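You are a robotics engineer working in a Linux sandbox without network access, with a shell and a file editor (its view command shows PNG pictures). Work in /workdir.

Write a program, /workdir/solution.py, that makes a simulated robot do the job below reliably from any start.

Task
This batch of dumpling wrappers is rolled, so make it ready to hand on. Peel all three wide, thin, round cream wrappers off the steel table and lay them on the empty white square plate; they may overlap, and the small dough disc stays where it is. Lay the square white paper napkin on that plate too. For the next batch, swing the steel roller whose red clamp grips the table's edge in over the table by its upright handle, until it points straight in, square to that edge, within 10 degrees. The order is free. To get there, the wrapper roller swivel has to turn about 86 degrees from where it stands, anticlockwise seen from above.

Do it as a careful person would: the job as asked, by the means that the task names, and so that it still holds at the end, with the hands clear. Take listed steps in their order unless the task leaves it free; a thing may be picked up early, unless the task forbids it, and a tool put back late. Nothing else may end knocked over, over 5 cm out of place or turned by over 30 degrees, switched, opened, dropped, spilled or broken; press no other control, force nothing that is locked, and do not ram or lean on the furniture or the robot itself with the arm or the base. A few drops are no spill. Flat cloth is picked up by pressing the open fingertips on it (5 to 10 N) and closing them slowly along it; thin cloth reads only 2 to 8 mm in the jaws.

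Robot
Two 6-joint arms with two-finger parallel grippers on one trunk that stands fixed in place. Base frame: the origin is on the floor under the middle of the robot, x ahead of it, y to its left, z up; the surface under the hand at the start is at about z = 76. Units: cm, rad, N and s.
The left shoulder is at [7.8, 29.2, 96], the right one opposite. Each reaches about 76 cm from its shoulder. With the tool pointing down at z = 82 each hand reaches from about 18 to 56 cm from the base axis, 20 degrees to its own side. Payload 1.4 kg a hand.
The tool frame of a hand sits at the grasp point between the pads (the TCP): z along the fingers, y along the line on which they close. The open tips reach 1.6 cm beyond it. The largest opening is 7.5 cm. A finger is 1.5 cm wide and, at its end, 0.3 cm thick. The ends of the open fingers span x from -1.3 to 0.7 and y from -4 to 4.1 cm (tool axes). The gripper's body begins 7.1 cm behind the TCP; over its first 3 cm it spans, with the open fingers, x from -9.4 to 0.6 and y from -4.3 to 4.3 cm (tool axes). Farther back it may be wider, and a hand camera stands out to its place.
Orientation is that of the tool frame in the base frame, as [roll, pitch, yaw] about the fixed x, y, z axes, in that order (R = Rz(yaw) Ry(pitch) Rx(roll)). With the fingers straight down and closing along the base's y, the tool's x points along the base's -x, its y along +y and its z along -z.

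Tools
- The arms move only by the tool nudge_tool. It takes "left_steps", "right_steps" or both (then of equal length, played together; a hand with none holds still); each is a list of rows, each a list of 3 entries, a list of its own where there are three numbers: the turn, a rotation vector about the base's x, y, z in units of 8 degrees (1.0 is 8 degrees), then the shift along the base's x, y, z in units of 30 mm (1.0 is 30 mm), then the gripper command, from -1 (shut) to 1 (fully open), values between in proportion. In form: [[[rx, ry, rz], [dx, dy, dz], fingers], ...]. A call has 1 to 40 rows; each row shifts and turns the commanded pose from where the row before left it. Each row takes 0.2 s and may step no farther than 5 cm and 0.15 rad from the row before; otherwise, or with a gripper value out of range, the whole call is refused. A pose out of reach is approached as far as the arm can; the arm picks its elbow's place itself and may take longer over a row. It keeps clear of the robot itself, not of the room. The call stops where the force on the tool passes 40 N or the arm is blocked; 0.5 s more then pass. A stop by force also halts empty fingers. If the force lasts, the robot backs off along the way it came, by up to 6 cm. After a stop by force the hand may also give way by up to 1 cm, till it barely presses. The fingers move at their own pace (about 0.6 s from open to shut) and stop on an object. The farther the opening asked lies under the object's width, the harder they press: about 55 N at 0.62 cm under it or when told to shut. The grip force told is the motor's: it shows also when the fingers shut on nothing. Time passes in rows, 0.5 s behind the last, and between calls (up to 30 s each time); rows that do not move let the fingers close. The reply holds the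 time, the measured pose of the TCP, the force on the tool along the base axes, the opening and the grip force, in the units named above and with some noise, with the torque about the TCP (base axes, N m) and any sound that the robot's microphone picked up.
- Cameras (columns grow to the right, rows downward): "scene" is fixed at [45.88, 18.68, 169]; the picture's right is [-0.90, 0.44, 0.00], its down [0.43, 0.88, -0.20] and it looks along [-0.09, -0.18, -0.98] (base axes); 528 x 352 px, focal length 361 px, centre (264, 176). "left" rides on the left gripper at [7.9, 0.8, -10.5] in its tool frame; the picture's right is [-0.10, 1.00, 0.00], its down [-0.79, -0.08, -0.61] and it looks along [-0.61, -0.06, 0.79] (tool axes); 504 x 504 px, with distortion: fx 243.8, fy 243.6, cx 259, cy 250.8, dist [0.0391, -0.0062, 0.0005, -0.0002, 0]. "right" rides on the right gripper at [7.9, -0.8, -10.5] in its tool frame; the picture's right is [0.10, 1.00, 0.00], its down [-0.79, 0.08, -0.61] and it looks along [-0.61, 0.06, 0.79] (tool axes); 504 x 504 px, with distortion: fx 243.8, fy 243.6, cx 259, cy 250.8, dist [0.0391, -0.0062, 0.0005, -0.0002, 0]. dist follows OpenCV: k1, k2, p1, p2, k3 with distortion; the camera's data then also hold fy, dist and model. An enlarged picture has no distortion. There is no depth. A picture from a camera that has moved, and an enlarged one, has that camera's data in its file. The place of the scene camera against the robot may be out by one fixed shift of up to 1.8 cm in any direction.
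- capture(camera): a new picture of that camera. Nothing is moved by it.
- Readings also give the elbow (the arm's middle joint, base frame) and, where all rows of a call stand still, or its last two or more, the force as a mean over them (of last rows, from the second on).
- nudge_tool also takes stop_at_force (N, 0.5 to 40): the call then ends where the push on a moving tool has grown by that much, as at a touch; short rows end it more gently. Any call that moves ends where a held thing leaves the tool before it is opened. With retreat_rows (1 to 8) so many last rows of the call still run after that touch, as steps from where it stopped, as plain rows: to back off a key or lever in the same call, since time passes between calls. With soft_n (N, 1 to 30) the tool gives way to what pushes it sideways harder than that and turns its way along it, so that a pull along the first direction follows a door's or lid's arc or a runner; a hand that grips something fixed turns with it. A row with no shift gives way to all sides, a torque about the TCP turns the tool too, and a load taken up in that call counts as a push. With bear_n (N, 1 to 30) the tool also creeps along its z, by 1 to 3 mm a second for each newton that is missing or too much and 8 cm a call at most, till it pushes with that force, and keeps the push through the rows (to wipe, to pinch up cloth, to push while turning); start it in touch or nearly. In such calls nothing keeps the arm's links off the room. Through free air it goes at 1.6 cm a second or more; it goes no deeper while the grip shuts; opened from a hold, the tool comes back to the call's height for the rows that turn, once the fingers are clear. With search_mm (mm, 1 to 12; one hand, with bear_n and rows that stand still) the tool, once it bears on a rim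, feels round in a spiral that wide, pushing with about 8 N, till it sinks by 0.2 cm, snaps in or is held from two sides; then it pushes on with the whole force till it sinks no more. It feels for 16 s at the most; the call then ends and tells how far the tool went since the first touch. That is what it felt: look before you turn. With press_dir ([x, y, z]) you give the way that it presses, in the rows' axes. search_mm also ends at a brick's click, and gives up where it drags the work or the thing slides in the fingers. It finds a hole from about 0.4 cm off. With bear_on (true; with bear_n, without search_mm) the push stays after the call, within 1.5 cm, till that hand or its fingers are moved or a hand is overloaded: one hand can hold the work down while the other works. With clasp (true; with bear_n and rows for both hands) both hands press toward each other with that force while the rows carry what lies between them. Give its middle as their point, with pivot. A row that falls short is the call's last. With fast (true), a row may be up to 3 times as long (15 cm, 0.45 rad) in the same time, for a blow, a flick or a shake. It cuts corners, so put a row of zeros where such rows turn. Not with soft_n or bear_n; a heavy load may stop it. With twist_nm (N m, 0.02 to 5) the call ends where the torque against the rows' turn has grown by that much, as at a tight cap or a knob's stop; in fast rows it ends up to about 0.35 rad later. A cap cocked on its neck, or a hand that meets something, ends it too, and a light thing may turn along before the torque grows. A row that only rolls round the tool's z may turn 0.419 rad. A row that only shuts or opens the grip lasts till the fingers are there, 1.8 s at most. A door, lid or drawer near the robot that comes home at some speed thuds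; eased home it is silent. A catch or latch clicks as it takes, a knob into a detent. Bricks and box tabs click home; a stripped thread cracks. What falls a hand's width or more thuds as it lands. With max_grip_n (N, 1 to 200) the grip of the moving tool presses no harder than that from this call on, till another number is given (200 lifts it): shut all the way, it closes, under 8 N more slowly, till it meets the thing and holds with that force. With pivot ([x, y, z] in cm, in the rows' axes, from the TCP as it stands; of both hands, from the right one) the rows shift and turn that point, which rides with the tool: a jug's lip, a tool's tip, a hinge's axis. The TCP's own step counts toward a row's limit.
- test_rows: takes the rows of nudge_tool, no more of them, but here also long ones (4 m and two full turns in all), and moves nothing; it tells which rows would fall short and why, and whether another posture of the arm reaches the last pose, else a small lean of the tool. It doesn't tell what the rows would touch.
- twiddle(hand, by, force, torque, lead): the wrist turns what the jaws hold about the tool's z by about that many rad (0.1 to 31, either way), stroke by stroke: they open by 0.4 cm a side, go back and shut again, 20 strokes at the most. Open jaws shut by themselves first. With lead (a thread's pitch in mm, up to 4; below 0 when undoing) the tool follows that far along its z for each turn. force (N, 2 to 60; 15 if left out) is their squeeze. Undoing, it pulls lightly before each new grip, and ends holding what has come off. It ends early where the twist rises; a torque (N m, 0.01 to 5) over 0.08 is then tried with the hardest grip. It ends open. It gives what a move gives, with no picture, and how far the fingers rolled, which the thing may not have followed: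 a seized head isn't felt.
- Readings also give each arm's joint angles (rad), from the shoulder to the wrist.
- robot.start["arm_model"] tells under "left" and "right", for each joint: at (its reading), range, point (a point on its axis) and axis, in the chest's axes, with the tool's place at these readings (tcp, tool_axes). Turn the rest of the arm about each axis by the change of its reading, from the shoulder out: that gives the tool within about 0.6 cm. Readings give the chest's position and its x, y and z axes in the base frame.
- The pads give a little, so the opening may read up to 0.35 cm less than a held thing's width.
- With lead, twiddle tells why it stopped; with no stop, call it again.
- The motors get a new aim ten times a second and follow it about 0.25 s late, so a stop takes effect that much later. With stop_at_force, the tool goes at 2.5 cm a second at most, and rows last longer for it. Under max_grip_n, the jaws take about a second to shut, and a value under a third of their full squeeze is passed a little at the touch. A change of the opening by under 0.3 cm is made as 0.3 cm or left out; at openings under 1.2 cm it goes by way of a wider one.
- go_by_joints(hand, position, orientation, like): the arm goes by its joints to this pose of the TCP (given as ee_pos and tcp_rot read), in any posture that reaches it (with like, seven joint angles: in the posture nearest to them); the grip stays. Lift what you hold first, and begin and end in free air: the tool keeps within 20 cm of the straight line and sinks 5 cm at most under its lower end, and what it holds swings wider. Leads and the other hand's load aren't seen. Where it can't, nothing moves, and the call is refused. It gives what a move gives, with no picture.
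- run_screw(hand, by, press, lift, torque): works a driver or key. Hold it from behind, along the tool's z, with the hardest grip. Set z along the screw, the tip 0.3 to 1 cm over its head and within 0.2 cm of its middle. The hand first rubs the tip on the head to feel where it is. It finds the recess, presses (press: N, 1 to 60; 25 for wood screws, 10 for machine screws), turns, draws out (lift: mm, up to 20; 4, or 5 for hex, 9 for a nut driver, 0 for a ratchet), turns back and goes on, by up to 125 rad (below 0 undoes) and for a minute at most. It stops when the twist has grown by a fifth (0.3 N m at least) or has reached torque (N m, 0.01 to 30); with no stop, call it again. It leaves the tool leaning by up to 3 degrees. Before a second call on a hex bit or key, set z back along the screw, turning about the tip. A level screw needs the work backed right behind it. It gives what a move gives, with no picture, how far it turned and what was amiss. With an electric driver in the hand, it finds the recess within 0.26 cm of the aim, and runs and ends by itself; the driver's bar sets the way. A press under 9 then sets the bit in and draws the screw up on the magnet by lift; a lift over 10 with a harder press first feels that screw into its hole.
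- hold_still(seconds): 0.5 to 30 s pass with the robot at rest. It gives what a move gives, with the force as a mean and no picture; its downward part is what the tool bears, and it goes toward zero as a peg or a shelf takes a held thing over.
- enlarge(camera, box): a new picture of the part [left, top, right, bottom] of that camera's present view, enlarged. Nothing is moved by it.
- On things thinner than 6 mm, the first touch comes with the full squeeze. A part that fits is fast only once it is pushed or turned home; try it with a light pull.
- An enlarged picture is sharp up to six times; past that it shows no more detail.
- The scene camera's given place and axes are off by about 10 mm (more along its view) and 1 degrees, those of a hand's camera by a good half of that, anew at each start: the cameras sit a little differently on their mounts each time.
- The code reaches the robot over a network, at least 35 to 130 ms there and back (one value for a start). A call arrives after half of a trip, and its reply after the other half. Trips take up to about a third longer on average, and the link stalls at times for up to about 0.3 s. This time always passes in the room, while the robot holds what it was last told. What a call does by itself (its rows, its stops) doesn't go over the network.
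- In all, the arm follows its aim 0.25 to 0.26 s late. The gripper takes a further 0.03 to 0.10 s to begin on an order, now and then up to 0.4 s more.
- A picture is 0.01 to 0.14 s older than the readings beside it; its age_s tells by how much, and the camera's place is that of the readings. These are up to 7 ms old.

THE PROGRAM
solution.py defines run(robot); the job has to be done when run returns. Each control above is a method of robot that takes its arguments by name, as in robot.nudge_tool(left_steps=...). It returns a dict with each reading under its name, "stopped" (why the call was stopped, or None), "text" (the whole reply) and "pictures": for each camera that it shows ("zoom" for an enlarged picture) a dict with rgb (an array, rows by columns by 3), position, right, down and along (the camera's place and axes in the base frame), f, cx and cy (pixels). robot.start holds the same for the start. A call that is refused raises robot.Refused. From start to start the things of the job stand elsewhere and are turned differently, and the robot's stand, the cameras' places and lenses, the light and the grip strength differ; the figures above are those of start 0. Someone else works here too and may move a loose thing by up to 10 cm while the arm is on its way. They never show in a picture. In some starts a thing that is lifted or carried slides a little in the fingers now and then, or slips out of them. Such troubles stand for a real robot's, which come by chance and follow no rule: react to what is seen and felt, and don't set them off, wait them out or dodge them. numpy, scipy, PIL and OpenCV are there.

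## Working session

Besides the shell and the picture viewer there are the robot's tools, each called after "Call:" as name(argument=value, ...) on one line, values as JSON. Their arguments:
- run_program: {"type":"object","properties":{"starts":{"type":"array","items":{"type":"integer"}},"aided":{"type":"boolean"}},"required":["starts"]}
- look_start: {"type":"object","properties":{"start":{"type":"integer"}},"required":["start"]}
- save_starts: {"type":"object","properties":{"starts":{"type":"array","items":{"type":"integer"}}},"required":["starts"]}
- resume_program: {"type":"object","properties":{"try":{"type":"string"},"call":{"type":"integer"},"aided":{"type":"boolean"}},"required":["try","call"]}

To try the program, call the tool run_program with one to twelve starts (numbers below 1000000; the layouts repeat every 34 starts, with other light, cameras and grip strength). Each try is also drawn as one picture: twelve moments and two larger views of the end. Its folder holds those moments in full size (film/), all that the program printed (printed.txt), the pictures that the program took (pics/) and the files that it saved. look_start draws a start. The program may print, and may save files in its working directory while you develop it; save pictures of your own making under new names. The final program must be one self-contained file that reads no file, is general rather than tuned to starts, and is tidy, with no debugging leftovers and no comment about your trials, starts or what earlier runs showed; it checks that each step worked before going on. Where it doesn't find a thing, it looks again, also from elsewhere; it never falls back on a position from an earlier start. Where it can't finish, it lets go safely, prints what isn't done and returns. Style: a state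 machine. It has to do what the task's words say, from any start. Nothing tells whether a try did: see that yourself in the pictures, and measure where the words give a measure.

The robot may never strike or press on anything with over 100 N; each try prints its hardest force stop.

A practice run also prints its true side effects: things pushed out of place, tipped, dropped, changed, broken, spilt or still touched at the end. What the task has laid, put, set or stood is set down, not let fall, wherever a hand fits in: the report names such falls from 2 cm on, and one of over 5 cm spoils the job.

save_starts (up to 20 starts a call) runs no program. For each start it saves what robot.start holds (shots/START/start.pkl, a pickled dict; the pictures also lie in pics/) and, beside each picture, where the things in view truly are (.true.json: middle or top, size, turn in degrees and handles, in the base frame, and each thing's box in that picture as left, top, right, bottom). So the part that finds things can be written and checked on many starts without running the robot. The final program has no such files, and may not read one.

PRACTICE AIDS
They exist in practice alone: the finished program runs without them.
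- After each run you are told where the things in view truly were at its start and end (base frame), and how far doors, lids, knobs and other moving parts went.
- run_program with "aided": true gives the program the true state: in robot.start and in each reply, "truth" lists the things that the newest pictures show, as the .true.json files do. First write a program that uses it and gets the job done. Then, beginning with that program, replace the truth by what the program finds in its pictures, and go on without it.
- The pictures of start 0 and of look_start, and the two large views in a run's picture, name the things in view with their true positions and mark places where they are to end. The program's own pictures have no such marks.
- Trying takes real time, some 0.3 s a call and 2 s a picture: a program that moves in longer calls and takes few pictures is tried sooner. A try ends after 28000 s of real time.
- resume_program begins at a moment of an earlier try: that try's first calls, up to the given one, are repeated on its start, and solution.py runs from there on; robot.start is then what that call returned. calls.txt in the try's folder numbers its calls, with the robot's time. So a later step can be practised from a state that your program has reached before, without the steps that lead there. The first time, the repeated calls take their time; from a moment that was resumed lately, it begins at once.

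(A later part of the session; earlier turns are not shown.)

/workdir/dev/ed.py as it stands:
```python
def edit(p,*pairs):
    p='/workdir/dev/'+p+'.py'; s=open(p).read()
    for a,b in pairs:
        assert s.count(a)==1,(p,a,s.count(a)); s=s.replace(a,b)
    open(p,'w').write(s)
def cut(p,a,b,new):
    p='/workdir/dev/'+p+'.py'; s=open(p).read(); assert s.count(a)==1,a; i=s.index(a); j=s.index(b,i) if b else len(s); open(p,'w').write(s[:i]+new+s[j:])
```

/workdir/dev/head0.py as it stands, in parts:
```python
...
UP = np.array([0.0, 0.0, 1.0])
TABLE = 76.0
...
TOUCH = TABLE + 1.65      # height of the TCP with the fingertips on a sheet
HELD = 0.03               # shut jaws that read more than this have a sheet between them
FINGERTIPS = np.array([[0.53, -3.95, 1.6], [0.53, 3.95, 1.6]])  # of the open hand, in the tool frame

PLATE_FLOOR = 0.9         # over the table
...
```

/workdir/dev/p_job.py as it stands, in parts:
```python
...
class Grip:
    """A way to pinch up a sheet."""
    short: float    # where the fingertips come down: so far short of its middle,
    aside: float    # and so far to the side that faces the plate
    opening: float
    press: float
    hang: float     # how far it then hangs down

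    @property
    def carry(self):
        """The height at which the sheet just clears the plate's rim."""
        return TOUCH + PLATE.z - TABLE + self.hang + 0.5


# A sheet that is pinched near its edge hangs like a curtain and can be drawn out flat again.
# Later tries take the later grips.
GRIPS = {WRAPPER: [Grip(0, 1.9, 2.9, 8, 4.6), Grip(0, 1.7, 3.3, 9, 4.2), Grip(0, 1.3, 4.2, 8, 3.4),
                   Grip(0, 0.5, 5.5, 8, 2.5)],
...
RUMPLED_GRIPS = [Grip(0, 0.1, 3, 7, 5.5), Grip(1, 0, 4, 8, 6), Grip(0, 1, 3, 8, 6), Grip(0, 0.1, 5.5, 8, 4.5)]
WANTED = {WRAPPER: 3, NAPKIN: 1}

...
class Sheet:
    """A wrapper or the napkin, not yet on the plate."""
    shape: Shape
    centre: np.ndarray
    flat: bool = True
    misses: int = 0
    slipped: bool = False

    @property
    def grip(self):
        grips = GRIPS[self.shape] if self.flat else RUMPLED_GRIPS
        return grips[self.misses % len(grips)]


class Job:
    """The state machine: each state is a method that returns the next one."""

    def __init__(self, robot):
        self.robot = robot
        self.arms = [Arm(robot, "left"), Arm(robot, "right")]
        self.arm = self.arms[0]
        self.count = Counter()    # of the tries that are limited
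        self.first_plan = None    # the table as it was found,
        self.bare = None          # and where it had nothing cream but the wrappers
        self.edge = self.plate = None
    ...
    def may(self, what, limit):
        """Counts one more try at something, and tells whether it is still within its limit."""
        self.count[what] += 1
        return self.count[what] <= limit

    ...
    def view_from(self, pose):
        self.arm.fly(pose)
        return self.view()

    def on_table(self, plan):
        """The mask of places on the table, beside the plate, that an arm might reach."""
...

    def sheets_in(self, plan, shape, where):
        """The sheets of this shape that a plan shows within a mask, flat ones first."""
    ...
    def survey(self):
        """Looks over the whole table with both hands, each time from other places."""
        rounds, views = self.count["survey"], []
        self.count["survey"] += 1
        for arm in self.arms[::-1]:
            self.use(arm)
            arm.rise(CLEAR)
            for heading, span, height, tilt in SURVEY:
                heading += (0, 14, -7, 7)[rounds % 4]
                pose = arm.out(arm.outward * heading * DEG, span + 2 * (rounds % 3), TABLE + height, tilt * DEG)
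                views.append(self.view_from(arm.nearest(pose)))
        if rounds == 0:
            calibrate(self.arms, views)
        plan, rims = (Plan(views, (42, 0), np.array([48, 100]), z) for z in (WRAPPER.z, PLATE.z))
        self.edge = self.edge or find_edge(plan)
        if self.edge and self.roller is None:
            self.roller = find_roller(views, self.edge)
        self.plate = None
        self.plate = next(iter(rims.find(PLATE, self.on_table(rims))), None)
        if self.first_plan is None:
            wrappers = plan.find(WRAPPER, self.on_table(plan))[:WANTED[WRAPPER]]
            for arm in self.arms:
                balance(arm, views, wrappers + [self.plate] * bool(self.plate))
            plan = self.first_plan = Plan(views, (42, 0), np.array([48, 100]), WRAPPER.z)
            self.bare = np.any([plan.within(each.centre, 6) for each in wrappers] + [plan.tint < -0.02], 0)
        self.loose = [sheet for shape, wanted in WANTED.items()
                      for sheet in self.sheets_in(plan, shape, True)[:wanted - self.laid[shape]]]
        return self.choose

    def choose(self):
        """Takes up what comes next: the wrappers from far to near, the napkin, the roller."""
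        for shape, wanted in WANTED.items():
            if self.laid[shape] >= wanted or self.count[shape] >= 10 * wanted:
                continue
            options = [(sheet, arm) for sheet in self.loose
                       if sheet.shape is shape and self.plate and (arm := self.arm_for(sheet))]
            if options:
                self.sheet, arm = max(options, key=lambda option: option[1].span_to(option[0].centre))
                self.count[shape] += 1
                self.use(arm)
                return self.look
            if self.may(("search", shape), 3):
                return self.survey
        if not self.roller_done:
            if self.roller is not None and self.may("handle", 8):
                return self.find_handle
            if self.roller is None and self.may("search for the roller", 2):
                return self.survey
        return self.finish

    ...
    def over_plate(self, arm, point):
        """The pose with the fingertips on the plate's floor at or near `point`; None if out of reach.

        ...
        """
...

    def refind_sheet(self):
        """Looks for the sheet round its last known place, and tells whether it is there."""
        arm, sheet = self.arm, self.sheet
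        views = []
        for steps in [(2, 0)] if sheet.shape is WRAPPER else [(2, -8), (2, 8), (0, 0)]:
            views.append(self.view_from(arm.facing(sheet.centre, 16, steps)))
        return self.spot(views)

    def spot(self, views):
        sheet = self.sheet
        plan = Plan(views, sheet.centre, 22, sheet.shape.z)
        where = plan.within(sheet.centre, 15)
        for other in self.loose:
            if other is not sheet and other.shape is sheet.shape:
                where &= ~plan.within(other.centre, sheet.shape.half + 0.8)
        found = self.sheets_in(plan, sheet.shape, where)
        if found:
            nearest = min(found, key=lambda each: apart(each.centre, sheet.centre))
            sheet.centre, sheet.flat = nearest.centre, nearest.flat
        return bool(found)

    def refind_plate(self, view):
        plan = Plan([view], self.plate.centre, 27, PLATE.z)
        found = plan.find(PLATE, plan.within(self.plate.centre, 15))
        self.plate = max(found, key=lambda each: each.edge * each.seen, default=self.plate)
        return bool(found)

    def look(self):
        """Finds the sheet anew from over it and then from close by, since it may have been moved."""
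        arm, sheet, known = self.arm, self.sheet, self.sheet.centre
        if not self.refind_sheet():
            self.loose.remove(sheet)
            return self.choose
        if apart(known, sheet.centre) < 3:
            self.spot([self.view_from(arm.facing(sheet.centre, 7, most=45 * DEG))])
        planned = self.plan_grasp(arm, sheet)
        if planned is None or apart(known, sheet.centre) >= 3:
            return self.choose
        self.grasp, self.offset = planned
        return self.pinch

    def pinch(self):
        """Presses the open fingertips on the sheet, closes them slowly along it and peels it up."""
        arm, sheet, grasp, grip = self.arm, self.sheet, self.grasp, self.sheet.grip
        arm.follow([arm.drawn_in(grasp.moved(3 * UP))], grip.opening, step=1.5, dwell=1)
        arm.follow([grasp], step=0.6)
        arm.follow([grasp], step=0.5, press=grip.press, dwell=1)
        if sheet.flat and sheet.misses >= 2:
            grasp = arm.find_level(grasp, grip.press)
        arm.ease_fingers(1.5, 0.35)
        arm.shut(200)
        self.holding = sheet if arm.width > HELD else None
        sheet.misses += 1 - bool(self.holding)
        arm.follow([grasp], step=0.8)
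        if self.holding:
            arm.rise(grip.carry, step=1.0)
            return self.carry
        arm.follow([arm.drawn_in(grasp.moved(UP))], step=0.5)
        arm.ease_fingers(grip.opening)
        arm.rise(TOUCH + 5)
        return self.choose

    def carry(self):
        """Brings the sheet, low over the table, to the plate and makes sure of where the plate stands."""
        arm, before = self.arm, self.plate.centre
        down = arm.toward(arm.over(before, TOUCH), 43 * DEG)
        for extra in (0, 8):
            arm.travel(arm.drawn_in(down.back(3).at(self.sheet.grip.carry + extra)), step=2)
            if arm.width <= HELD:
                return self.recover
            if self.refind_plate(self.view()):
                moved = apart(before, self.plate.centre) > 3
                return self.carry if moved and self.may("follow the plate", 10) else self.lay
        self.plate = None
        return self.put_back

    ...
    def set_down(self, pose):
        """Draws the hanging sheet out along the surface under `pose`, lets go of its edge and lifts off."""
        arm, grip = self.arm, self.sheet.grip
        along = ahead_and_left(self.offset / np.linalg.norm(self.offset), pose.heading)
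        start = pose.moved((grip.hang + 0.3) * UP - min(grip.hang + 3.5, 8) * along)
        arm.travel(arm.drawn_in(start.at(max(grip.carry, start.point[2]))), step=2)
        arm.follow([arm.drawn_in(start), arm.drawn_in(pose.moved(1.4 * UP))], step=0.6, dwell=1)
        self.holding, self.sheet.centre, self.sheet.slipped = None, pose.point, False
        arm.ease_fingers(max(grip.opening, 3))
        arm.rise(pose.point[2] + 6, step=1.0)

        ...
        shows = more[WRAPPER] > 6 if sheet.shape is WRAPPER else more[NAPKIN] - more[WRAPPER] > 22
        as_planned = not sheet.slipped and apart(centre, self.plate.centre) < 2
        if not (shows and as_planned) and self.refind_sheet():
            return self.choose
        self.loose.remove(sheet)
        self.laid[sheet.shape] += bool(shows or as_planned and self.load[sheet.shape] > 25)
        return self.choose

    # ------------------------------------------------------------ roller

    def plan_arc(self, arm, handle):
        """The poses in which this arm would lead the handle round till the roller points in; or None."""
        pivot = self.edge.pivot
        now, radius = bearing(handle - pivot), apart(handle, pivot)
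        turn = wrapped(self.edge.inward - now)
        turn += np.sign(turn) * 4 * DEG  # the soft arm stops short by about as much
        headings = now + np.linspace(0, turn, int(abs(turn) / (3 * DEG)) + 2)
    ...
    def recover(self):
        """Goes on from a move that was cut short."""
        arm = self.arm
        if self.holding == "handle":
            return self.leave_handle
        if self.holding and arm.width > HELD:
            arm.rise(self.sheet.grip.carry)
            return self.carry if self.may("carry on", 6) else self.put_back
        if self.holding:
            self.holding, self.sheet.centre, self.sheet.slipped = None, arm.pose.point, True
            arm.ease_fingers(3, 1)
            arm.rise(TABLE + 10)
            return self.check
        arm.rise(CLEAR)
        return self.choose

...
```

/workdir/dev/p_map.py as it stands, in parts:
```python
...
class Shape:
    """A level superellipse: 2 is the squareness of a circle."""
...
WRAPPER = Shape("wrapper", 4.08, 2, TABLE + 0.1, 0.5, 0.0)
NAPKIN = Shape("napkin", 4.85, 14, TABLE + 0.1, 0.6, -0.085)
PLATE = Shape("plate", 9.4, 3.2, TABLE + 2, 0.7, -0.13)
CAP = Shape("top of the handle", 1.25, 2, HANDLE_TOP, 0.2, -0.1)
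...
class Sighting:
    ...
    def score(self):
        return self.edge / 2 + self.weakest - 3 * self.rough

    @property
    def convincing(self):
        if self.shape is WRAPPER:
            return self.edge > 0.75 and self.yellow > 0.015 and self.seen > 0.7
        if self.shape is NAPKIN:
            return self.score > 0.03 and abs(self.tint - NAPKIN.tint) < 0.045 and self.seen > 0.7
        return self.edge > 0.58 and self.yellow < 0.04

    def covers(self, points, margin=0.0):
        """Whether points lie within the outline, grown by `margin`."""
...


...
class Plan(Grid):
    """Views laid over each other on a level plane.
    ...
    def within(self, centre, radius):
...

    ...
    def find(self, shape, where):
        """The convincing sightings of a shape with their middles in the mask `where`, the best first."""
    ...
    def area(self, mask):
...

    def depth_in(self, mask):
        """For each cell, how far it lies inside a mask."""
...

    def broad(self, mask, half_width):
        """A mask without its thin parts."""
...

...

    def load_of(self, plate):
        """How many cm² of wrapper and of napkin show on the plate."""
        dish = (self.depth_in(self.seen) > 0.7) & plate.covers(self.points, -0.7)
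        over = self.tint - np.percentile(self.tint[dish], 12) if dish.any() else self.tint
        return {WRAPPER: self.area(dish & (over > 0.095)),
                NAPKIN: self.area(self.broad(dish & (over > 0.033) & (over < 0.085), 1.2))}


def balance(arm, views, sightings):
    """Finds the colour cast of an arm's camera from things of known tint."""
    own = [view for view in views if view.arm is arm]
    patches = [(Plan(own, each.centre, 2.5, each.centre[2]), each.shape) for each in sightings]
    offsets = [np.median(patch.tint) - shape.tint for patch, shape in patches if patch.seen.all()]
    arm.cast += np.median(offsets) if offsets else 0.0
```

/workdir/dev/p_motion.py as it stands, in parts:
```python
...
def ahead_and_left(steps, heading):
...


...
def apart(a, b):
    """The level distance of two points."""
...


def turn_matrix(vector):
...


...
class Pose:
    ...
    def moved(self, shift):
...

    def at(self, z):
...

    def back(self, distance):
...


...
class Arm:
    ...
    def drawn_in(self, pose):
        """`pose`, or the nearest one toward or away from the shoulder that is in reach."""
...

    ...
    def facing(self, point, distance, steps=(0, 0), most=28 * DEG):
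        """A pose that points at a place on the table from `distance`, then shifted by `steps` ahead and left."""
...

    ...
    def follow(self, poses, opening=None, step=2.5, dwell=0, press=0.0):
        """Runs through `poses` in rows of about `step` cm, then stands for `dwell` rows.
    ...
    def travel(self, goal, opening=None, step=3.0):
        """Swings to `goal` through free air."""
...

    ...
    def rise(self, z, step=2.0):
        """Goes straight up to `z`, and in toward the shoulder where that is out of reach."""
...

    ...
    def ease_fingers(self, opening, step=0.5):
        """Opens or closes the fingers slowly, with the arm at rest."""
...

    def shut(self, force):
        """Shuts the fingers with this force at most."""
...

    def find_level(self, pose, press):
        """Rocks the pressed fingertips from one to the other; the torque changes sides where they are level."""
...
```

```bash
cd /workdir/dev; cat ed.py off.py t35.py x4.py t33.py show.sh rec.py build.sh; cat p_view.py p_roller.py
```

```text
def edit(p,*pairs):
    p='/workdir/dev/'+p+'.py'; s=open(p).read()
    for a,b in pairs:
        assert s.count(a)==1,(p,a,s.count(a)); s=s.replace(a,b)
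    open(p,'w').write(s)
def cut(p,a,b,new):
    p='/workdir/dev/'+p+'.py'; s=open(p).read(); assert s.count(a)==1,a; i=s.index(a); j=s.index(b,i) if b else len(s); open(p,'w').write(s[:i]+new+s[j:])
import sys; sys.path.insert(0,'/workdir/dev')
from data import *
import mont
def boot(G):
    exec(parts('head0','p_motion','p_view','p_map','p_roller','p_job','rec'),G)
def job_at(G,run,n):
    class R:
        Refused=Exception; start={}
    rec=G['Recorder'].__new__(G['Recorder']); rec.__dict__.update(r=None,n=n,tag='')
    return G['restore'](rec,run,n)[0]
def views_of(G,run,arms):
    st,P,L=entries(run); V={}; keep=[a.reading for a in arms]
    for p in P:
        for a in arms:
            if a.side==p['cam']: a.reading=p['r']; v=G['View'](p['pic'],a); v.tag=p['tag']; v.truth=p['truth']; V[int(os.path.basename(p['file']).split('_')[0])]=v
    for a,r in zip(arms,keep): a.reading=r
    return V
def calibrated(G,run):
    st,P,L=entries(run); arms=[G['Arm'](Rob(st),s) for s in('left','right')]; V=views_of(G,run,arms)
    G['calibrate'](arms,list(V.values())[:16])
    for v in V.values(): v.position,v.axes=v.stand(v.arm.errors)
    return arms,V
def shown(G,plan,size=400):
    a=untone(plan.tones)*plan.seen[...,None]; e=np.clip(np.abs(plan.edges)*255,0,255).astype(np.uint8)
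    return [x[::-1,::-1].copy() for x in (a.astype(np.uint8),np.dstack([e]*3))]
def quick(G,run):
    import pickle
    f='/workdir/dev/cal2.pkl'; C=pickle.load(open(f,'rb'))
    if run not in C:
        arms,V=calibrated(G,run); C[run]=[a.errors.values for a in arms]; pickle.dump(C,open(f,'wb')); return arms,V
    st,P,L=entries(run); arms=[G['Arm'](Rob(st),s) for s in('left','right')]
    for a,e in zip(arms,C[run]): a.errors=G['Errors'](e)
    return arms,views_of(G,run,arms)
def sg(s): return s and '(%.1f %.1f) t%.0f seen%.2f e%.2f w%.2f r%.2f y%.3f S%.2f'%(*s.centre[:2],s.turn/np.pi*180,s.seen,s.edge,s.weakest,s.rough,s.yellow,s.score)
from off import *
boot(globals()); G=globals()
run='021_start1040'; job=job_at(G,run,34); V=views_of(G,run,job.arms)
plan=Plan([V[k] for k in (222,224,226)],np.array([62.2,0,76]),22,76.1); print([sg(s) for s in plan.find(RUMPLED_NAPKIN,job.on_table(plan))][:5])
for k in (94,130,191,220):
    plan=Plan([V[k]],job.plate.centre,12,76.9); print(k,[round(x) for x in plan.load_of(job.plate).values()],plan.overhang(job.plate,WRAPPER),plan.overhang(job.plate,NAPKIN))

# deliberate drops part-way to the plate, once per sheet
_carry=Job.carry; DROPS={}
def carry(self):
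    arm,sheet=self.arm,self.sheet; key=(sheet.shape.name,self.laid[sheet.shape]); k=DROPS[key]=DROPS.get(key,0)+1
    if k<=PLAN.get(key,(0,))[0]:
        share=PLAN[key][k]; p=arm.pose; goal=p.point+share*(self.plate.centre-p.point); goal[2]=sheet.carry_height
        arm.travel(arm.toward(arm.over(goal,goal[2]),43*DEG),step=2); arm.follow([arm.pose],1.6,dwell=2); say('DROP',key,arm.pose.point); arm.shut(200)
        raise Blocked('the held thing left the tool')
    return _carry(self)
carry.__name__='carry'; Job.carry=carry
PLAN={('wrapper',0):(1,.2),('wrapper',1):(1,.5),('wrapper',2):(1,.35),('napkin',0):(2,.2,.45)}
from off import *
boot(globals()); G=globals()
import glob
out=[]
for run in sys.argv[1:]:
    run=os.path.basename(run); n=min(int(os.path.basename(f)[:-4]) for f in glob.glob('/workdir/runs/%s/jobs/[0-9]*.pkl'%run)); job=job_at(G,run,n); V=views_of(G,run,job.arms)
    row=[(run[-4:]+' %d'%k,shown(G,Plan([v],job.plate.centre,12,76.9,8))[0]) for k,v in V.items() if v.tag=='check'][:5]
    out+=row+[('',np.zeros((9,9,3),np.uint8))]*(5-len(row))
mont.mont(out,'/workdir/dev/v.png',5,192)
cd /workdir; for d in runs/$1*; do echo "== $d"; grep -v "^   " $d/out.txt | grep -v "^lay.*-> check\|^swing.*leave\|^finish" | sed 's/ -> / >/; s/ flat True//; s/  */ /g' | cut -c1-${2:-170}; done


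import pickle as _pk, time as _tm, functools as _ft
np.set_printoptions(precision=2,suppress=True,linewidth=200)
_OUT=['out.txt']
def say(*a): print(*a,file=open(_OUT[0],'a'))
class Recorder:
    def __init__(s,robot):
        s.r=robot; s.start=robot.start; s.Refused=robot.Refused; s.tag=''; s.n=0
        _pk.dump({k:v for k,v in robot.start.items() if k!='pictures'},open('start.pkl','wb'))
    def __getattr__(s,name):
        def call(**k):
            r=getattr(s.r,name)(**k); s.n+=1
            e=dict(call=name,tag=s.tag,args={a:b for a,b in k.items() if 'steps' not in a},rows=len(k.get('left_steps',k.get('right_steps',[]))),side='left' if 'left_steps' in k else 'right',r={a:b for a,b in r.items() if a not in('pictures',)},
                   pics={c:{a:b for a,b in p.items() if a!='rgb'} for c,p in r.get('pictures',{}).items()})
            with open('log.pkl','ab') as f: _pk.dump(e,f)
            return r
        return call
_ROBOT=[None]; _FIRST=[None]
class _P(_pk.Pickler):
    def reducer_override(s,o):
        G=globals()
        if isinstance(o,type) and G.get(o.__name__) is o: return eval,(o.__name__,)
        if isinstance(o,Recorder): return eval,('_ROBOT[0]',)
        if isinstance(o,Shape): return eval,([k for k,v in G.items() if v is o][0],)
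        return NotImplemented
def dump(o,f): _P(open(f,'wb')).dump(o)
def snapshot(job,nxt):
    import os; os.makedirs('jobs',exist_ok=True); big={k:v for k,v in job.__dict__.items() if isinstance(v,Plan) and v.points.size>3e5}
    for k,v in big.items():
        if not os.path.exists('jobs/%s.pkl'%k): dump(v,'jobs/%s.pkl'%k)
    for a in job.arms: a.reading={k:v for k,v in a.reading.items() if k!='pictures'}
    dump(({k:v for k,v in job.__dict__.items() if k not in big},list(big),nxt),'jobs/%d.pkl'%job.robot.n)
def restore(robot,run,n):
    rec=Recorder(robot) if not isinstance(robot,Recorder) else robot; rec.n=n; _ROBOT[0]=rec; d='/workdir/runs/%s/jobs/'%run
    state,big,nxt=_pk.load(open(d+'%d.pkl'%n,'rb')); job=Job.__new__(Job); job.__dict__.update(state)
    for k in big: setattr(job,k,_pk.load(open(d+k+'.pkl','rb')))
    return job,nxt
def _wrap(name):
    f=getattr(Job,name)
    @_ft.wraps(f)
    def g(self):
        self.robot.tag=name; n=self.robot.n
        try: nxt=f(self)
        except Blocked as e: say('%s #%d BLOCKED %s'%(name,n,e),self.arm.pose.point,'w',self.arm.width); raise
        a=self.arm; x=''
        if name=='survey': x='loose %s plate %s roller %s cast %s'%([(s.shape.name[0]+'~'*(not s.flat),s.centre[:2].round(1).tolist()) for s in self.loose],self.plate and self.plate.centre[:2],self.roller and round(self.roller/DEG,1),np.array([b.cast for b in self.arms]))
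        if name=='look': x='%s %s flat %s tilt %.0f'%(self.sheet.shape.name,self.sheet.centre[:2],self.sheet.flat,self.grasp.tilt/DEG if self.grasp else -1)
        if name=='pinch': x='w %.2f level %.2f'%(a.width,a.level_roll/DEG)
        if name=='carry': x=self.plate and 'w %.2f plate %s e%.2f s%.2f'%(a.width,self.plate.centre[:2],self.plate.edge,self.plate.seen)
        if name=='check': x='load %s laid %s'%([round(v) for v in self.load.values()],list(self.laid.values()))
        if name in('find_handle','leave_handle'): x='roller %s'%(self.roller and round((self.roller-self.edge.inward)/DEG,1))
        if name=='grip_handle': x='w %.2f off %s tilt %.0f'%(a.width,a.pose.point-self.arc[0].point,self.arc[0].tilt/DEG)
        if name not in('choose',) or nxt.__name__=='survey': say('%s #%d t%.0f %s -> %s %s'%(name,n,a.reading['t'],a.side[0],nxt and nxt.__name__,x))
        snapshot(self,nxt and nxt.__name__)
        return nxt
    setattr(Job,name,g)
for _n in 'survey choose look pinch carry lay put_back check find_handle grip_handle swing leave_handle recover finish search inspect'.split():
    if hasattr(Job,_n): _wrap(_n)
_follow=Arm.follow
def _f(self,poses,opening=None,step=2.5,dwell=0,press=0.0):
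    _follow(self,poses,opening,step,dwell,press); g=poses[-1]; p=self.pose
    if g.point[2]<81 and dwell and (step!=2.5): say('     at z%.1f press %g err'%(g.point[2],press),turn_matrix(g.heading*UP).T@(p.point-g.point),'tilt %.1f roll %.1f Fz %.1f'%((p.tilt-g.tilt)/DEG,(p.roll-g.roll)/DEG,self.read('force')[2]))
    elif g.point[2]<81 and dwell: say('        cmd %.1f roll %.2f M %.2f'%(g.roll/DEG,p.roll/DEG,self.read('moment')@unit(g.heading)))
Arm.follow=_f
def run(robot):
    Job(Recorder(robot)).run()
cd /workdir/dev; cat head0.py p_motion.py p_view.py p_map.py p_roller.py p_job.py > ../solution.py
if [ "$1" = dev ]; then cat rec.py $2 >> ../solution.py; fi
python3 -c "import ast;ast.parse(open('/workdir/solution.py').read())"


# ---------------------------------------------------------------- cameras

def smooth(image, sigma):
    return cv2.GaussianBlur(image, (0, 0), sigma)


class View:
    """A picture, and where its camera truly stood."""
    # What the hand hides of its camera's picture.
    OPEN_HAND = [(0, 504), (0, 350), (170, 205), (205, 205), (208, 330), (305, 330), (305, 203), (345, 203),
                 (504, 350), (504, 504)]
    FULL_HAND = [(0, 504), (90, 380), (215, 230), (215, 140), (300, 140), (300, 230), (425, 380), (504, 504)]

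    def __init__(self, picture, arm):
        self.arm, self.angles = arm, arm.angles
        self.rgb = smooth(np.asarray(picture["rgb"], np.float32), 0.7)
        self.lens = np.array([[picture["f"], 0, picture["cx"]],
                              [0, picture.get("fy", picture["f"]), picture["cy"]], [0, 0, 1]])
        self.distortion = np.array(picture.get("dist", np.zeros(5)), float)
        self.free = np.zeros(self.rgb.shape[:2], np.uint8)
        self.free[3:-3, 3:-3] = 1
        cv2.fillPoly(self.free, [np.array(self.OPEN_HAND if arm.width > 4 else self.FULL_HAND)], 0)
        point, tool, _ = arm.chain.forward(self.angles)
        axes = Rotation.from_matrix(np.array([picture["right"], picture["down"], picture["along"]]).T)
        self.mount = tool.T @ (picture["position"] - point), tool.T @ axes.as_matrix()
        self.position, self.axes = self.stand(arm.errors)

    def seat(self, errors):
        """The camera's place and axes in the tool frame."""
        place, axes = self.mount
        return place + axes @ errors.camera_shift, axes @ turn_matrix(errors.camera_turn)

    def stand(self, errors):
        """The camera's place and axes in the base frame."""
        point, tool = self.arm.true_tool(self.angles, errors)
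        place, axes = self.seat(errors)
        return point + tool @ place, tool @ axes

    def pixels(self, points):
        local = (np.asarray(points, float) - self.position) @ self.axes
        depth = np.maximum(local[..., 2], 1.0)
        x, y = local[..., 0] / depth, local[..., 1] / depth
        k1, k2, p1, p2, k3 = self.distortion
        r2 = x * x + y * y
        gain = 1 + r2 * (k1 + r2 * (k2 + r2 * k3))
        bent = np.stack([x * gain + 2 * p1 * x * y + p2 * (r2 + 2 * x * x),
                         y * gain + p1 * (r2 + 2 * y * y) + 2 * p2 * x * y], -1)
        in_front = (local[..., 2] > 1) & (r2 < 2.6)
        return np.where(in_front[..., None], bent * np.diag(self.lens)[:2] + self.lens[:2, 2], -99.0)

    def rays(self, pixels):
        """Unit vectors in the camera's own axes."""
        flat = cv2.undistortPoints(np.asarray(pixels, float).reshape(-1, 1, 2), self.lens, self.distortion)[:, 0]
        rays = np.c_[flat, np.ones(len(flat))]
        return rays / np.linalg.norm(rays, axis=1)[:, None]

    def sample(self, points):
        """The colours at an array of points, and how many pixels a cm there has; none where unseen."""
        u, v = np.moveaxis(self.pixels(points).astype(np.float32), -1, 0)
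        colours = cv2.remap(self.rgb, u, v, cv2.INTER_CUBIC, borderMode=cv2.BORDER_REPLICATE)
        toward = self.position - points
        detail = self.lens[0, 0] * toward[..., 2] / (toward ** 2).sum(-1)
        return np.clip(colours, 0, 255), detail * cv2.remap(self.free, u, v, cv2.INTER_NEAREST)


def landing(position, rays, z):
    """Where rays from a position meet a level plane."""
    return position + rays * ((z - position[2]) / np.minimum(rays[..., 2:], -0.05))


def tones(rgb):
    """Brightness, yellowness and greenness, on a scale that exposure only shifts."""
    r, g, b = np.moveaxis(np.log(rgb + 25), -1, 0)
    return np.stack([(r + g + b) / 3, (r + g) / 2 - b, g - (r + b) / 2], -1)


class Grid:
    """A part of a level plane, seen from above, with `scale` cells to the cm."""

    def __init__(self, centre, half, z, scale):
        self.origin, self.z, self.scale = np.array(centre[:2], float) - half, z, scale
        x, y = np.meshgrid(*(np.arange(low, 2 * middle - low, 1 / scale)
                             for low, middle in zip(self.origin, centre)), indexing="ij")
        self.points = np.stack([x, y, np.full_like(x, z)], -1)

    def read(self, layer, points):
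        cells = (np.asarray(points)[..., :2] - self.origin) * self.scale
        return ndimage.map_coordinates(layer, [cells[..., 0], cells[..., 1]], order=1)


# ---------------------------------------------------------------- calibration

def table_marks(view):
    """Spots of the table's pattern: their places and their descriptors."""
    height = view.position[2] - TABLE
    grid = Grid(view.position + 0.6 * height * unit(bearing(view.axes[:, 2])), min(36, 1.2 * height), TABLE, 6)
    colours, detail = view.sample(grid.points)
    bright = tones(colours)[..., 0]
    pattern = smooth(bright, 1.0) - smooth(bright, 9)
    pattern /= np.sqrt(smooth(pattern ** 2, 12)) + 0.012
    image = np.clip(128 + 45 * pattern, 0, 255).astype(np.uint8)
    mask = cv2.erode((detail > 2.5).astype(np.uint8), np.ones((13, 13)))
    sift = cv2.SIFT_create(1200, contrastThreshold=0.02)
    spots = {spot.pt: cv2.KeyPoint(*spot.pt, max(spot.size, 5), 0) for spot in sift.detect(image, mask)}
    if len(spots) < 10:
        return None
    spots, descriptors = sift.compute(image, list(spots.values()))
    places = grid.origin + np.array([spot.pt[::-1] for spot in spots]) / grid.scale
    return np.c_[places, np.full(len(places), TABLE)], descriptors


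def common_marks(first, second):
    """The places of the spots that two views share, in each of them."""
    (places, ours), (other_places, theirs) = first, second
    unlike = cdist(ours, theirs)
    unlike[cdist(places, other_places) > 10] = 1e4
    partner, ranked = unlike.argmin(1), np.sort(unlike, 1)
    sure = ranked[:, 0] < np.minimum(0.8 * ranked[:, 1], 300)
    sure &= unlike.argmin(0)[partner] == np.arange(len(partner))
    if sure.sum() < 8:
        return None
    here, there = places[sure], other_places[partner[sure]]
    plane, agree = cv2.findHomography(here[:, :2].copy(), there[:, :2].copy(), cv2.RANSAC, 0.3)
    if plane is None or agree.sum() < 8:
        return None
    chosen = np.flatnonzero(agree)
    chosen = chosen[::len(chosen) // 40 + 1]
    return here[chosen], there[chosen]


def fingertip_pixels(views):
    """The tips of the open fingers, which alone stay dark through all views; None if unclear."""
    bright = np.sort([view.rgb.mean(-1) for view in views], 0)[-2]
    tips = []
    for left in (160, 295):
        patch = bright[195:265, left:left + 55]
        level = (np.percentile(patch[:12], 10) + np.percentile(patch[-25:], 5)) / 2
        labels, _ = ndimage.label(patch < level)
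        finger = np.bincount(labels[-1], minlength=2)[1:].argmax() + 1
        rows, columns = np.nonzero(labels == finger)
        if len(rows) < 150 or rows.min() < 3:
            return None
        tips.append([left + columns[rows <= rows.min() + 1].mean(), 195 + rows.min()])
    return np.array(tips)


class Link:
    """Spots of the table's or the floor's pattern that two views both show."""

    def __init__(self, views, places):
        self.ends = [(view, view.rays(view.pixels(each))) for view, each in zip(views, places)]
        stands = {view: (view.position, view.axes) for view in views}
        self.z = min((TABLE + 0.05, 0.0), key=lambda z: np.std(self.offsets(stands, z)) + 0.02 * (z == 0))

    def offsets(self, stands, z):
        """By what angles the rays of each view miss the spots as the other view places them."""
        out = []
        for (source, rays), (target, seen) in (self.ends, self.ends[::-1]):
            points = landing(stands[source][0], rays @ stands[source][1].T, z)
            expected = (points - stands[target][0]) @ stands[target][1]
            out.append(expected / np.linalg.norm(expected, axis=1)[:, None] - seen)
        return np.ravel(out)

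    def misfit(self, stands, tolerance):
        """The offsets, weighted so that a false link has little say."""
        offsets = self.offsets(stands, self.z)
        excess = np.mean(offsets ** 2) / tolerance ** 2 + 1e-9
        return offsets * np.sqrt(np.log1p(excess) / excess * 24 / len(offsets)) / 0.005


def calibrate(arms, views):
    """Finds the errors of arms and cameras under which all views agree with each other."""
    marks = {view: found for view in views if (found := table_marks(view))}
    links = [Link(pair, places) for pair in itertools.combinations(marks, 2)
             if (places := common_marks(marks[pair[0]], marks[pair[1]]))]
    tips = {}
    for arm in arms:
        own = [view for view in views if view.arm is arm]
        if len(own) > 3 and (pixels := fingertip_pixels(own)) is not None:
            tips[arm] = own[0], own[0].rays(pixels)
    spread = np.tile(Errors.SPREAD, len(arms))

    def misfit(values, tolerance):
        errors = dict(zip(arms, map(Errors, np.split(values, len(arms)))))
        stands = {view: view.stand(errors[view.arm]) for view in marks}
        out = [values / spread] + [link.misfit(stands, tolerance) for link in links]
        for arm, (view, seen) in tips.items():
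            place, axes = view.seat(errors[arm])
            expected = (FINGERTIPS - place) @ axes
            out.append((expected / np.linalg.norm(expected, axis=1)[:, None] - seen).ravel() / 0.004)
        for arm in arms:
            out.append((arm.true_tool(arm.chain.rest, errors[arm])[0] - arm.chain.tcp) / 0.5)
        return np.concatenate(out)

    values = np.concatenate([arm.errors.values for arm in arms])
    for tolerance in (0.01, 0.003):
        values = least_squares(misfit, values, x_scale=spread, max_nfev=12, ftol=1e-3, args=(tolerance,)).x
    for arm, each in zip(arms, np.split(values, len(arms))):
        arm.errors = Errors(each)
    for view in views:
        view.position, view.axes = view.stand(view.arm.errors)


@dataclass
class Edge:
    """The table's near edge: the point of it that the roller's clamp grips, and the heading straight in."""
    point: np.ndarray
    inward: float

    @property
    def pivot(self):
        return at_height(self.point + ahead_and_left(PIVOT, self.inward), TABLE + 2)

    def depth(self, points):
        """How far in from the edge points lie."""
        return (np.asarray(points)[..., :2] - self.point[:2]) @ unit(self.inward)[:2]

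    def handle(self, heading):
        """Where the roller's handle is gripped when the roller points along `heading`."""
        return at_height(self.pivot + ROLLER_LENGTH * unit(heading), HANDLE_GRIP)


def best_strip(plan, point, headings, asides, along, across):
    """Of the strips that run past `point`, the one with the clearest edges along it.

    Gives that clearness, the strip's heading and its point beside `point`.
    """
    forward = np.exp(1j * headings)[:, None, None, None]
    spots = complex(*point[:2]) + forward * (along[:, None] + 1j * (asides[:, None, None] + across))
    edges = plan.read(plan.edges, np.stack([spots.real, spots.imag], -1))
    clearness = (edges * np.conj((1j * forward) ** 2)).real.mean((2, 3))
    i, j = np.unravel_index(clearness.argmax(), clearness.shape)
    return clearness[i, j], headings[i], point + asides[j] * unit(headings[i] + np.pi / 2)


def find_edge(plan):
    """The table's edge, as the long straight line under a red patch; or None."""
    red = plan.tones[..., 1] / 2 - plan.tones[..., 2]
    red = smooth(np.where(plan.weight > 10, red - np.median(red[plan.seen]), 0), 0.8 * plan.scale)
    for _ in range(3):
        if red.max() < 0.08:
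            break
        around = plan.within(plan.points[np.unravel_index(red.argmax(), red.shape)], 5)
        clamp = plan.points[around & (red > 0.6 * red.max())].mean(0)
        clearness, heading, point = best_strip(plan, clamp, np.arange(0, 180, 0.4) * DEG, np.arange(-3, 3, 0.2),
                                               np.arange(-40.0, 41), np.zeros(1))
        if clearness > 0.35:
            inward = heading + np.pi / 2
            return Edge(point, wrapped(inward if point @ unit(inward) > 0 else inward + np.pi))
        red[around] = 0
    return None


def find_roller(views, edge):
    """The roller's rough heading, from the strip of long edges that runs out from its swivel; or None."""
    plan = Plan(views, edge.pivot, 28, edge.pivot[2])
    clearness, heading, _ = best_strip(plan, edge.pivot, edge.inward + np.arange(-95, 95) * DEG, np.zeros(1),
                                       np.arange(6.0, 24), np.arange(-1.8, 1.9, 0.3))
    return heading if clearness > 0.35 else None


def find_handle(view, edge, heading):
    """The handle's middle near `heading`, from its top: a pale ring round a dark hole; or None."""
    plan = Plan([view], edge.handle(heading), 9, CAP.z, 10)
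    bright = smooth(plan.tones[..., 0], 1.2)
    ring = np.min([plan.read(bright, plan.points + 0.8 * unit(angle)) for angle in np.arange(0, 360, 30) * DEG], 0)
    rim = ndimage.maximum_filter(plan.match(CAP.outline(0, 120)), 3)
    on_arc = plan.within(edge.pivot, ROLLER_LENGTH + 3.5) & ~plan.within(edge.pivot, ROLLER_LENGTH - 2.5)
    score = np.clip(10 * (ring - bright), 0, 1) * rim * on_arc * plan.seen
    if score.max() < 0.15:
        return None
    top = plan.points[np.unravel_index(score.argmax(), score.shape)]
    return at_height(top - ahead_and_left(CAP_PLACE, bearing(top - edge.pivot)), HANDLE_GRIP)
```

```bash
cd /workdir/dev; cat > /tmp/e1.py <<'EOF'
import sys; sys.path.insert(0,'/workdir/dev')
from ed import *
edit('head0',('FINGERTIPS =','TOO_THICK = 1.2           # and with more than this, something else\nFINGERTIPS ='))
edit('p_map',
('PLATE = Shape(','RUMPLED_NAPKIN = Shape("rumpled napkin", 4.4, 6, TABLE + 0.3, 0.9, NAPKIN.tint)\nPLATE = Shape('),
('self.weakest - 3 * self.rough\n','self.weakest - (0 if self.shape is RUMPLED_NAPKIN else 3 * self.rough)\n'),
('''        if self.shape is NAPKIN:
            return self.score > 0.03 and abs(self.tint - NAPKIN.tint) < 0.045 and self.seen > 0.7
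        return self.edge > 0.58 and self.yellow < 0.04
''','''        if self.shape is PLATE:
            return self.edge > 0.58 and self.yellow < 0.04
        least = 0.03 if self.shape is NAPKIN else 0.4
        return self.score > least and abs(self.tint - NAPKIN.tint) < 0.045 and self.seen > 0.7
'''))
cut('p_map','    def load_of(self, plate):','\n\ndef balance','''    def sheets_on(self, plate):
        """The masks of wrapper and of napkin on the plate."""
        dish = (self.depth_in(self.seen) > 0.7) & plate.covers(self.points, -0.7)
        over = self.tint - np.percentile(self.tint[dish], 12) if dish.any() else self.tint
        return {WRAPPER: dish & (over > 0.095), NAPKIN: self.broad(dish & (over > 0.033) & (over < 0.085), 1.2)}

    def load_of(self, plate):
        """How many cm² of each kind of sheet show on the plate."""
        return {shape: self.area(mask) for shape, mask in self.sheets_on(plate).items()}

    def overhang(self, plate, shape):
        """Where a sheet lies on the plate's rim, and its nearest point on the plate's floor; or None."""
        mask = self.sheets_on(plate)[shape]
        rim = mask & ~plate.covers(self.points, -1.3)
        floor = self.points[(self.depth_in(mask) > 0.7) & plate.covers(self.points, -3)]
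        if self.area(rim) < 2.5 or len(floor) == 0:
            return None
        place = self.points[rim].mean(0)
        return place, floor[np.linalg.norm(floor - place, axis=1).argmin()]
''')
EOF
python3 /tmp/e1.py; python3 t35.py; sh show.sh 021 200
```

```text
['(64.7 1.4) t12 seen1.00 e0.53 w0.23 r0.37 y0.042 S0.49']
94 [28, 16] None (array([57.24,  9.45, 76.9 ]), array([55.26,  9.34, 76.9 ]))
130 [54, 13] (array([52.76, 19.36, 76.9 ]), array([52.26, 17.59, 76.9 ])) None
191 [76, 0] (array([50.78, 19.43, 76.9 ]), array([50.76, 17.84, 76.9 ])) None
220 [71, 0] (array([50.54, 19.32, 76.9 ]), array([50.51, 17.84, 76.9 ])) None
== runs/021_start1040
survey #0 t56 l >choose loose [('w', [65.4, 14.5]), ('w', [59.5, 26.6]), ('w', [47.5, 26.8]), ('n', [64.9, -2.7])] plate [48.76 11.34] roller -89.4 cast [0.18 0.12]
look #34 t71 l >pinch wrapper [65.69 14.62] tilt 36
pinch #38 t87 l >carry w 0.25 level 0.00
DROP ('wrapper', 0) [61.85 13.11 86.39]
recover #48 t94 l >check 
check #49 t100 l >choose load [0, 23] laid []
look #54 t105 l >pinch wrapper [63.69 11.94] flat False tilt 36
pinch #58 t120 l >carry w 0.22 level 0.00
carry #65 t125 l >lay w 0.22 plate [48.88 11.14] e0.87 s0.72
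check #72 t139 l >choose load [28, 16] laid [1]
look #74 t144 l >pinch wrapper [59.66 26.72] tilt 21
pinch #78 t158 l >choose w 2.94 level 0.00
look #87 t163 l >pinch wrapper [59.95 27.14] tilt 22
pinch #91 t176 l >carry w 0.22 level 0.00
DROP ('wrapper', 1) [53.43 18.29 83.07]
recover #101 t183 l >check 
check #103 t187 l >choose load [55, 13] laid [2]
look #107 t192 l >pinch wrapper [47.43 26.7 ] tilt 2
pinch #111 t205 l >choose w 2.91 level 0.00
look #120 t211 l >pinch wrapper [47.17 25.63] tilt 2
pinch #124 t229 l >choose w 3.30 level 0.00
look #133 t234 l >pinch wrapper [47.07 26.27] tilt 2
pinch #137 t258 l >carry w 0.31 level 1.50
DROP ('wrapper', 2) [48.57 18.83 83.6 ]
recover #155 t266 l >check 
check #157 t270 l >choose load [80, 0] laid [3]
look #163 t295 r >pinch napkin [65.09 -2.63] tilt 36
pinch #172 t311 r >carry w 0.14 level 0.00
DROP ('napkin', 0) [58.96 -1.37 87.36]
recover #182 t317 r >check 
check #183 t328 r >choose load [75, 0] laid [3, 0]
choose #191 t328 r >survey 
survey #191 t383 l >choose loose [] plate [48.67 11.28] roller -89.4 cast [0.18 0.12]
choose #225 t383 l >survey 
survey #225 t449 l >choose loose [] plate [48.73 11.35] roller -89.4 cast [0.18 0.12]
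choose #259 t449 l >survey 
survey #259 t511 l >choose loose [] plate [48.71 11.43] roller -89.4 cast [0.18 0.12]
find_handle #293 t522 r >grip_handle roller -83.5
grip_handle #296 t532 r >swing w 3.11 off [-0.95 0.02 -0.02] tilt 40
leave_handle #302 t552 r >choose roller 1.1
find_handle #305 t556 r >choose roller 0.7
```

```bash
cd /workdir/dev; cat > /tmp/e2.py <<'EOF'
import sys; sys.path.insert(0,'/workdir/dev')
from ed import *
cut('p_job','    press: float\n    hang: float','WANTED = ','''    press: float


# The grips for each kind of sheet, flat or not; later tries take the later ones.
# A sheet that is pinched near its edge hangs like a curtain and can be drawn out flat again.
GRIPS = {
    (WRAPPER, True): [Grip(0, 2.1, 2.5, 8), Grip(0, 1.8, 3, 8), Grip(0, 1.4, 3.8, 9), Grip(0, 0.5, 5.5, 8)],
    (WRAPPER, False): [Grip(0, 1.5, 2.5, 7), Grip(0, 0.8, 3.3, 8), Grip(0, 0.3, 5, 8)],
    (NAPKIN, True): [Grip(3.5, 0, 3, 7), Grip(3, 0, 3, 9), Grip(2.5, 0, 4.5, 9), Grip(1, 0, 6, 8)],
    (NAPKIN, False): [Grip(2, 0, 3, 7), Grip(0.5, 0, 4, 8), Grip(1, 2, 3.5, 8), Grip(0.5, 0, 6.5, 8)],
}
''')
cut('p_job','    slipped: bool = False','\n\nclass Job','''    astray: bool = False  # whether it has left the hand other than as planned

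    @property
    def grip(self):
        grips = GRIPS[self.shape, self.flat]
        return grips[self.misses % len(grips)]

    @property
    def hang(self):
        """How far it hangs down from the fingers."""
        grip = self.grip
        return max(self.shape.half + grip.short + grip.aside - (grip.opening / 2 if grip.aside else 0.3), 3)

    @property
    def carry_height(self):
        """The height of the hand at which it just clears the plate's rim."""
        return TOUCH + PLATE.z - TABLE + self.hang + 0.5
''')
edit('p_job',
('''        self.loose = [sheet for shape, wanted in WANTED.items()
                      for sheet in self.sheets_in(plan, shape, True)[:wanted - self.laid[shape]]]
''','''        for shape, wanted in WANTED.items():
            if found := self.sheets_in(plan, shape, True)[:wanted - self.laid[shape]]:
                self.loose = [sheet for sheet in self.loose if sheet.shape is not shape] + found
'''),
('''    def spot(self, views):
        sheet = self.sheet
''','''    def spot(self, views):
        """Takes the sheet's place from these views, and tells whether they show it."""
        sheet = self.sheet
'''),
('''        if found:
            nearest = min''','''        if not found and sheet.shape is NAPKIN and len(views) > 1:
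            near = plan.within(sheet.centre, 7) & self.on_table(plan)
            found = [Sheet(NAPKIN, each.centre, flat=False) for each in plan.find(RUMPLED_NAPKIN, near)[:1]]
        if found:
            nearest = min'''),
('self.sheet.grip.carry + extra','self.sheet.carry_height + extra'),
)
cut('p_job','        if sheet.flat and sheet.misses >= 2:','    def carry(self)','''        if sheet.flat and (sheet.shape is WRAPPER or sheet.misses):
            grasp = arm.find_level(grasp, grip.press)
        arm.ease_fingers(1.5, 0.35)
        arm.shut(200)
        if HELD < arm.width < TOO_THICK:
            self.holding = sheet
            arm.follow([grasp], step=0.8)
            arm.rise(sheet.carry_height, step=1.0)
            return self.carry
        sheet.misses += 1
        if arm.width > HELD:
            arm.ease_fingers(arm.width + 1)
        arm.follow([grasp, arm.drawn_in(grasp.moved(UP))], step=0.5)
        arm.ease_fingers(max(arm.opening, grip.opening))
        arm.rise(TOUCH + 6)
        if self.plate.covers(grasp.point):
            return self.check
        if sheet.misses >= 6:
            self.loose.remove(sheet)
        return self.choose

''')
cut('p_job','        arm, grip = self.arm, self.sheet.grip\n        along','    # ------------------------------------------------------------ roller','''        arm, sheet = self.arm, self.sheet
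        along = ahead_and_left(self.offset / np.linalg.norm(self.offset), pose.heading)
        start = pose.moved((sheet.hang + 0.3) * UP - min(sheet.hang + 3.5, 8) * along)
        arm.travel(arm.drawn_in(start.at(max(sheet.carry_height, start.point[2]))), step=2)
        arm.follow([arm.drawn_in(start), arm.drawn_in(pose.moved(1.4 * UP))], step=0.6, dwell=1)
        self.let_go(astray=arm.width <= HELD)

    def let_go(self, astray):
        """Opens the fingers, notes where the sheet should lie now and lifts off."""
        arm, sheet, pose = self.arm, self.sheet, self.arm.pose
        self.holding, sheet.astray = None, astray
        sheet.centre = pose.point - ahead_and_left(self.offset, pose.heading)
        arm.ease_fingers(max(sheet.grip.opening, 3))
        arm.rise(max(pose.point[2], TOUCH + 8), step=1.0)

    def look_at_plate(self):
        view = self.view_from(self.arm.facing(self.plate.centre, 18, (2, 0)))
        self.refind_plate(view)
        return Plan([view], self.plate.centre, 12, TABLE + PLATE_FLOOR)

    def plan_drawing_in(self, plan):
        """Plans a pinch at the inner end of a sheet that lies over the plate's rim; tells whether there is one."""
        sheet, overhang = self.sheet, plan.overhang(self.plate, self.sheet.shape)
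        pose = overhang and self.over_plate(self.arm, overhang[1])
        if pose:
            sheet.centre, sheet.flat, sheet.astray = overhang[0], False, True
            self.grasp = pose.back(np.sin(pose.tilt))
            self.offset = ((overhang[1] - overhang[0]) @ turn_matrix(pose.heading * UP))[:2]
        return bool(pose)

    def check(self):
        """Looks whether the sheet that has left the hand lies on the plate, on its rim or beside it."""
        sheet, centre = self.sheet, self.plate.centre
        plan = self.look_at_plate()
        load = plan.load_of(self.plate)
        more = {shape: load[shape] - self.load[shape] for shape in WANTED}
        shows = more[WRAPPER] > 6 if sheet.shape is WRAPPER else more[NAPKIN] - more[WRAPPER] > 22
        as_planned = not sheet.astray and apart(centre, self.plate.centre) < 2
        if shows and not as_planned and self.may("draw in", 8) and self.plan_drawing_in(plan):
            return self.pinch
        if not (shows and as_planned) and self.refind_sheet():
            return self.choose
        self.loose.remove(sheet)
        if shows or as_planned and load[sheet.shape] > 25:
            self.laid[sheet.shape] += 1
            self.load = load
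        return self.choose

''')
edit('p_job',
('arm.rise(self.sheet.grip.carry)','arm.rise(self.sheet.carry_height)'),
('''            self.holding, self.sheet.centre, self.sheet.slipped = None, arm.pose.point, True
            arm.ease_fingers(3, 1)
            arm.rise(TABLE + 10)
''','''            self.let_go(astray=True)
'''))
EOF
python3 /tmp/e2.py; grep -n "slipped\|grip.carry\|grip.hang\|RUMPLED_GRIPS" p_job.py; cat runmock.py mock.py; sh build.sh dev; timeout 500 python3 runmock.py | tail -5
```

```text
import sys,os,importlib.util,traceback
sys.path.insert(0,'/workdir/dev'); from mock import *
sp=importlib.util.spec_from_file_location('sol','/workdir/solution.py'); M=importlib.util.module_from_spec(sp); sys.modules['sol']=M; sp.loader.exec_module(M)
os.makedirs('/tmp/mk',exist_ok=True); os.chdir('/tmp/mk')
for k in map(int,sys.argv[1:]):
    r=Mock(k,M)
    try: M.run(r); print(k,'ok',round(r.t),r.n)
    except Exception as e: print(k,'FAIL',traceback.format_exc()[-500:])
from common import *
import numpy as np
from scipy.spatial.transform import Rotation
class Mock:
    """ideal kinematic robot, for pose checks"""
    class Refused(Exception): pass
    def __init__(s,k,M):
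        s.M=M; s.start=load(k); s.start['truth']=truth(k); s.r=dict(s.start); s.t=0; s.n=0
        s.ch={a:M.Chain(s.start,a) for a in('left','right')}
        s.aim={a:(np.array(s.start[a+'_ee_pos']),Rotation.from_euler('xyz',s.start[a+'_tcp_rot']).as_matrix()) for a in('left','right')}
        for c in s.ch.values(): c.limits=c.limits+[-0.069,0.069]
    def nudge_tool(s,left_steps=None,right_steps=None,**k):
        a='left' if left_steps else 'right'; rows=left_steps or right_steps; p,R=s.aim[a]; txt=''
        assert len(rows)<=40
        for t,d,g in rows:
            assert np.linalg.norm(d)*3<=5 and np.linalg.norm(t)*np.radians(8)<=0.15,(t,d)
            p=p+np.array(d)*3; R=Rotation.from_rotvec(np.array(t)*np.radians(8)).as_matrix()@R
            q=s.ch[a].solve(p,R,np.zeros(6))
            if q is None: print('MOCK out of reach',a,p.round(1)); txt='out of reach'; break
            s.r[a+'_joint angles']=np.insert(q,2,0); s.r[a+'_ee_pos']=p; s.r[a+'_tcp_rot']=Rotation.from_matrix(R).as_euler('xyz'); s.r[a+'_grip_width']=(g+1)*3.75
        s.aim[a]=(p,R); s.t+=0.2*len(rows)+0.6; s.n+=1
        return dict(s.r,text=txt,stopped=None,t=s.t,pictures={})
    def capture(s,camera): return dict(truth=s.start['truth'],pictures={camera:s.start['pictures'][camera]})
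    def hold_still(s,seconds): return dict(s.r,text="",stopped=None,t=s.t,pictures={})
    def test_rows(s,**k): return dict(text='every row is in reach')
```

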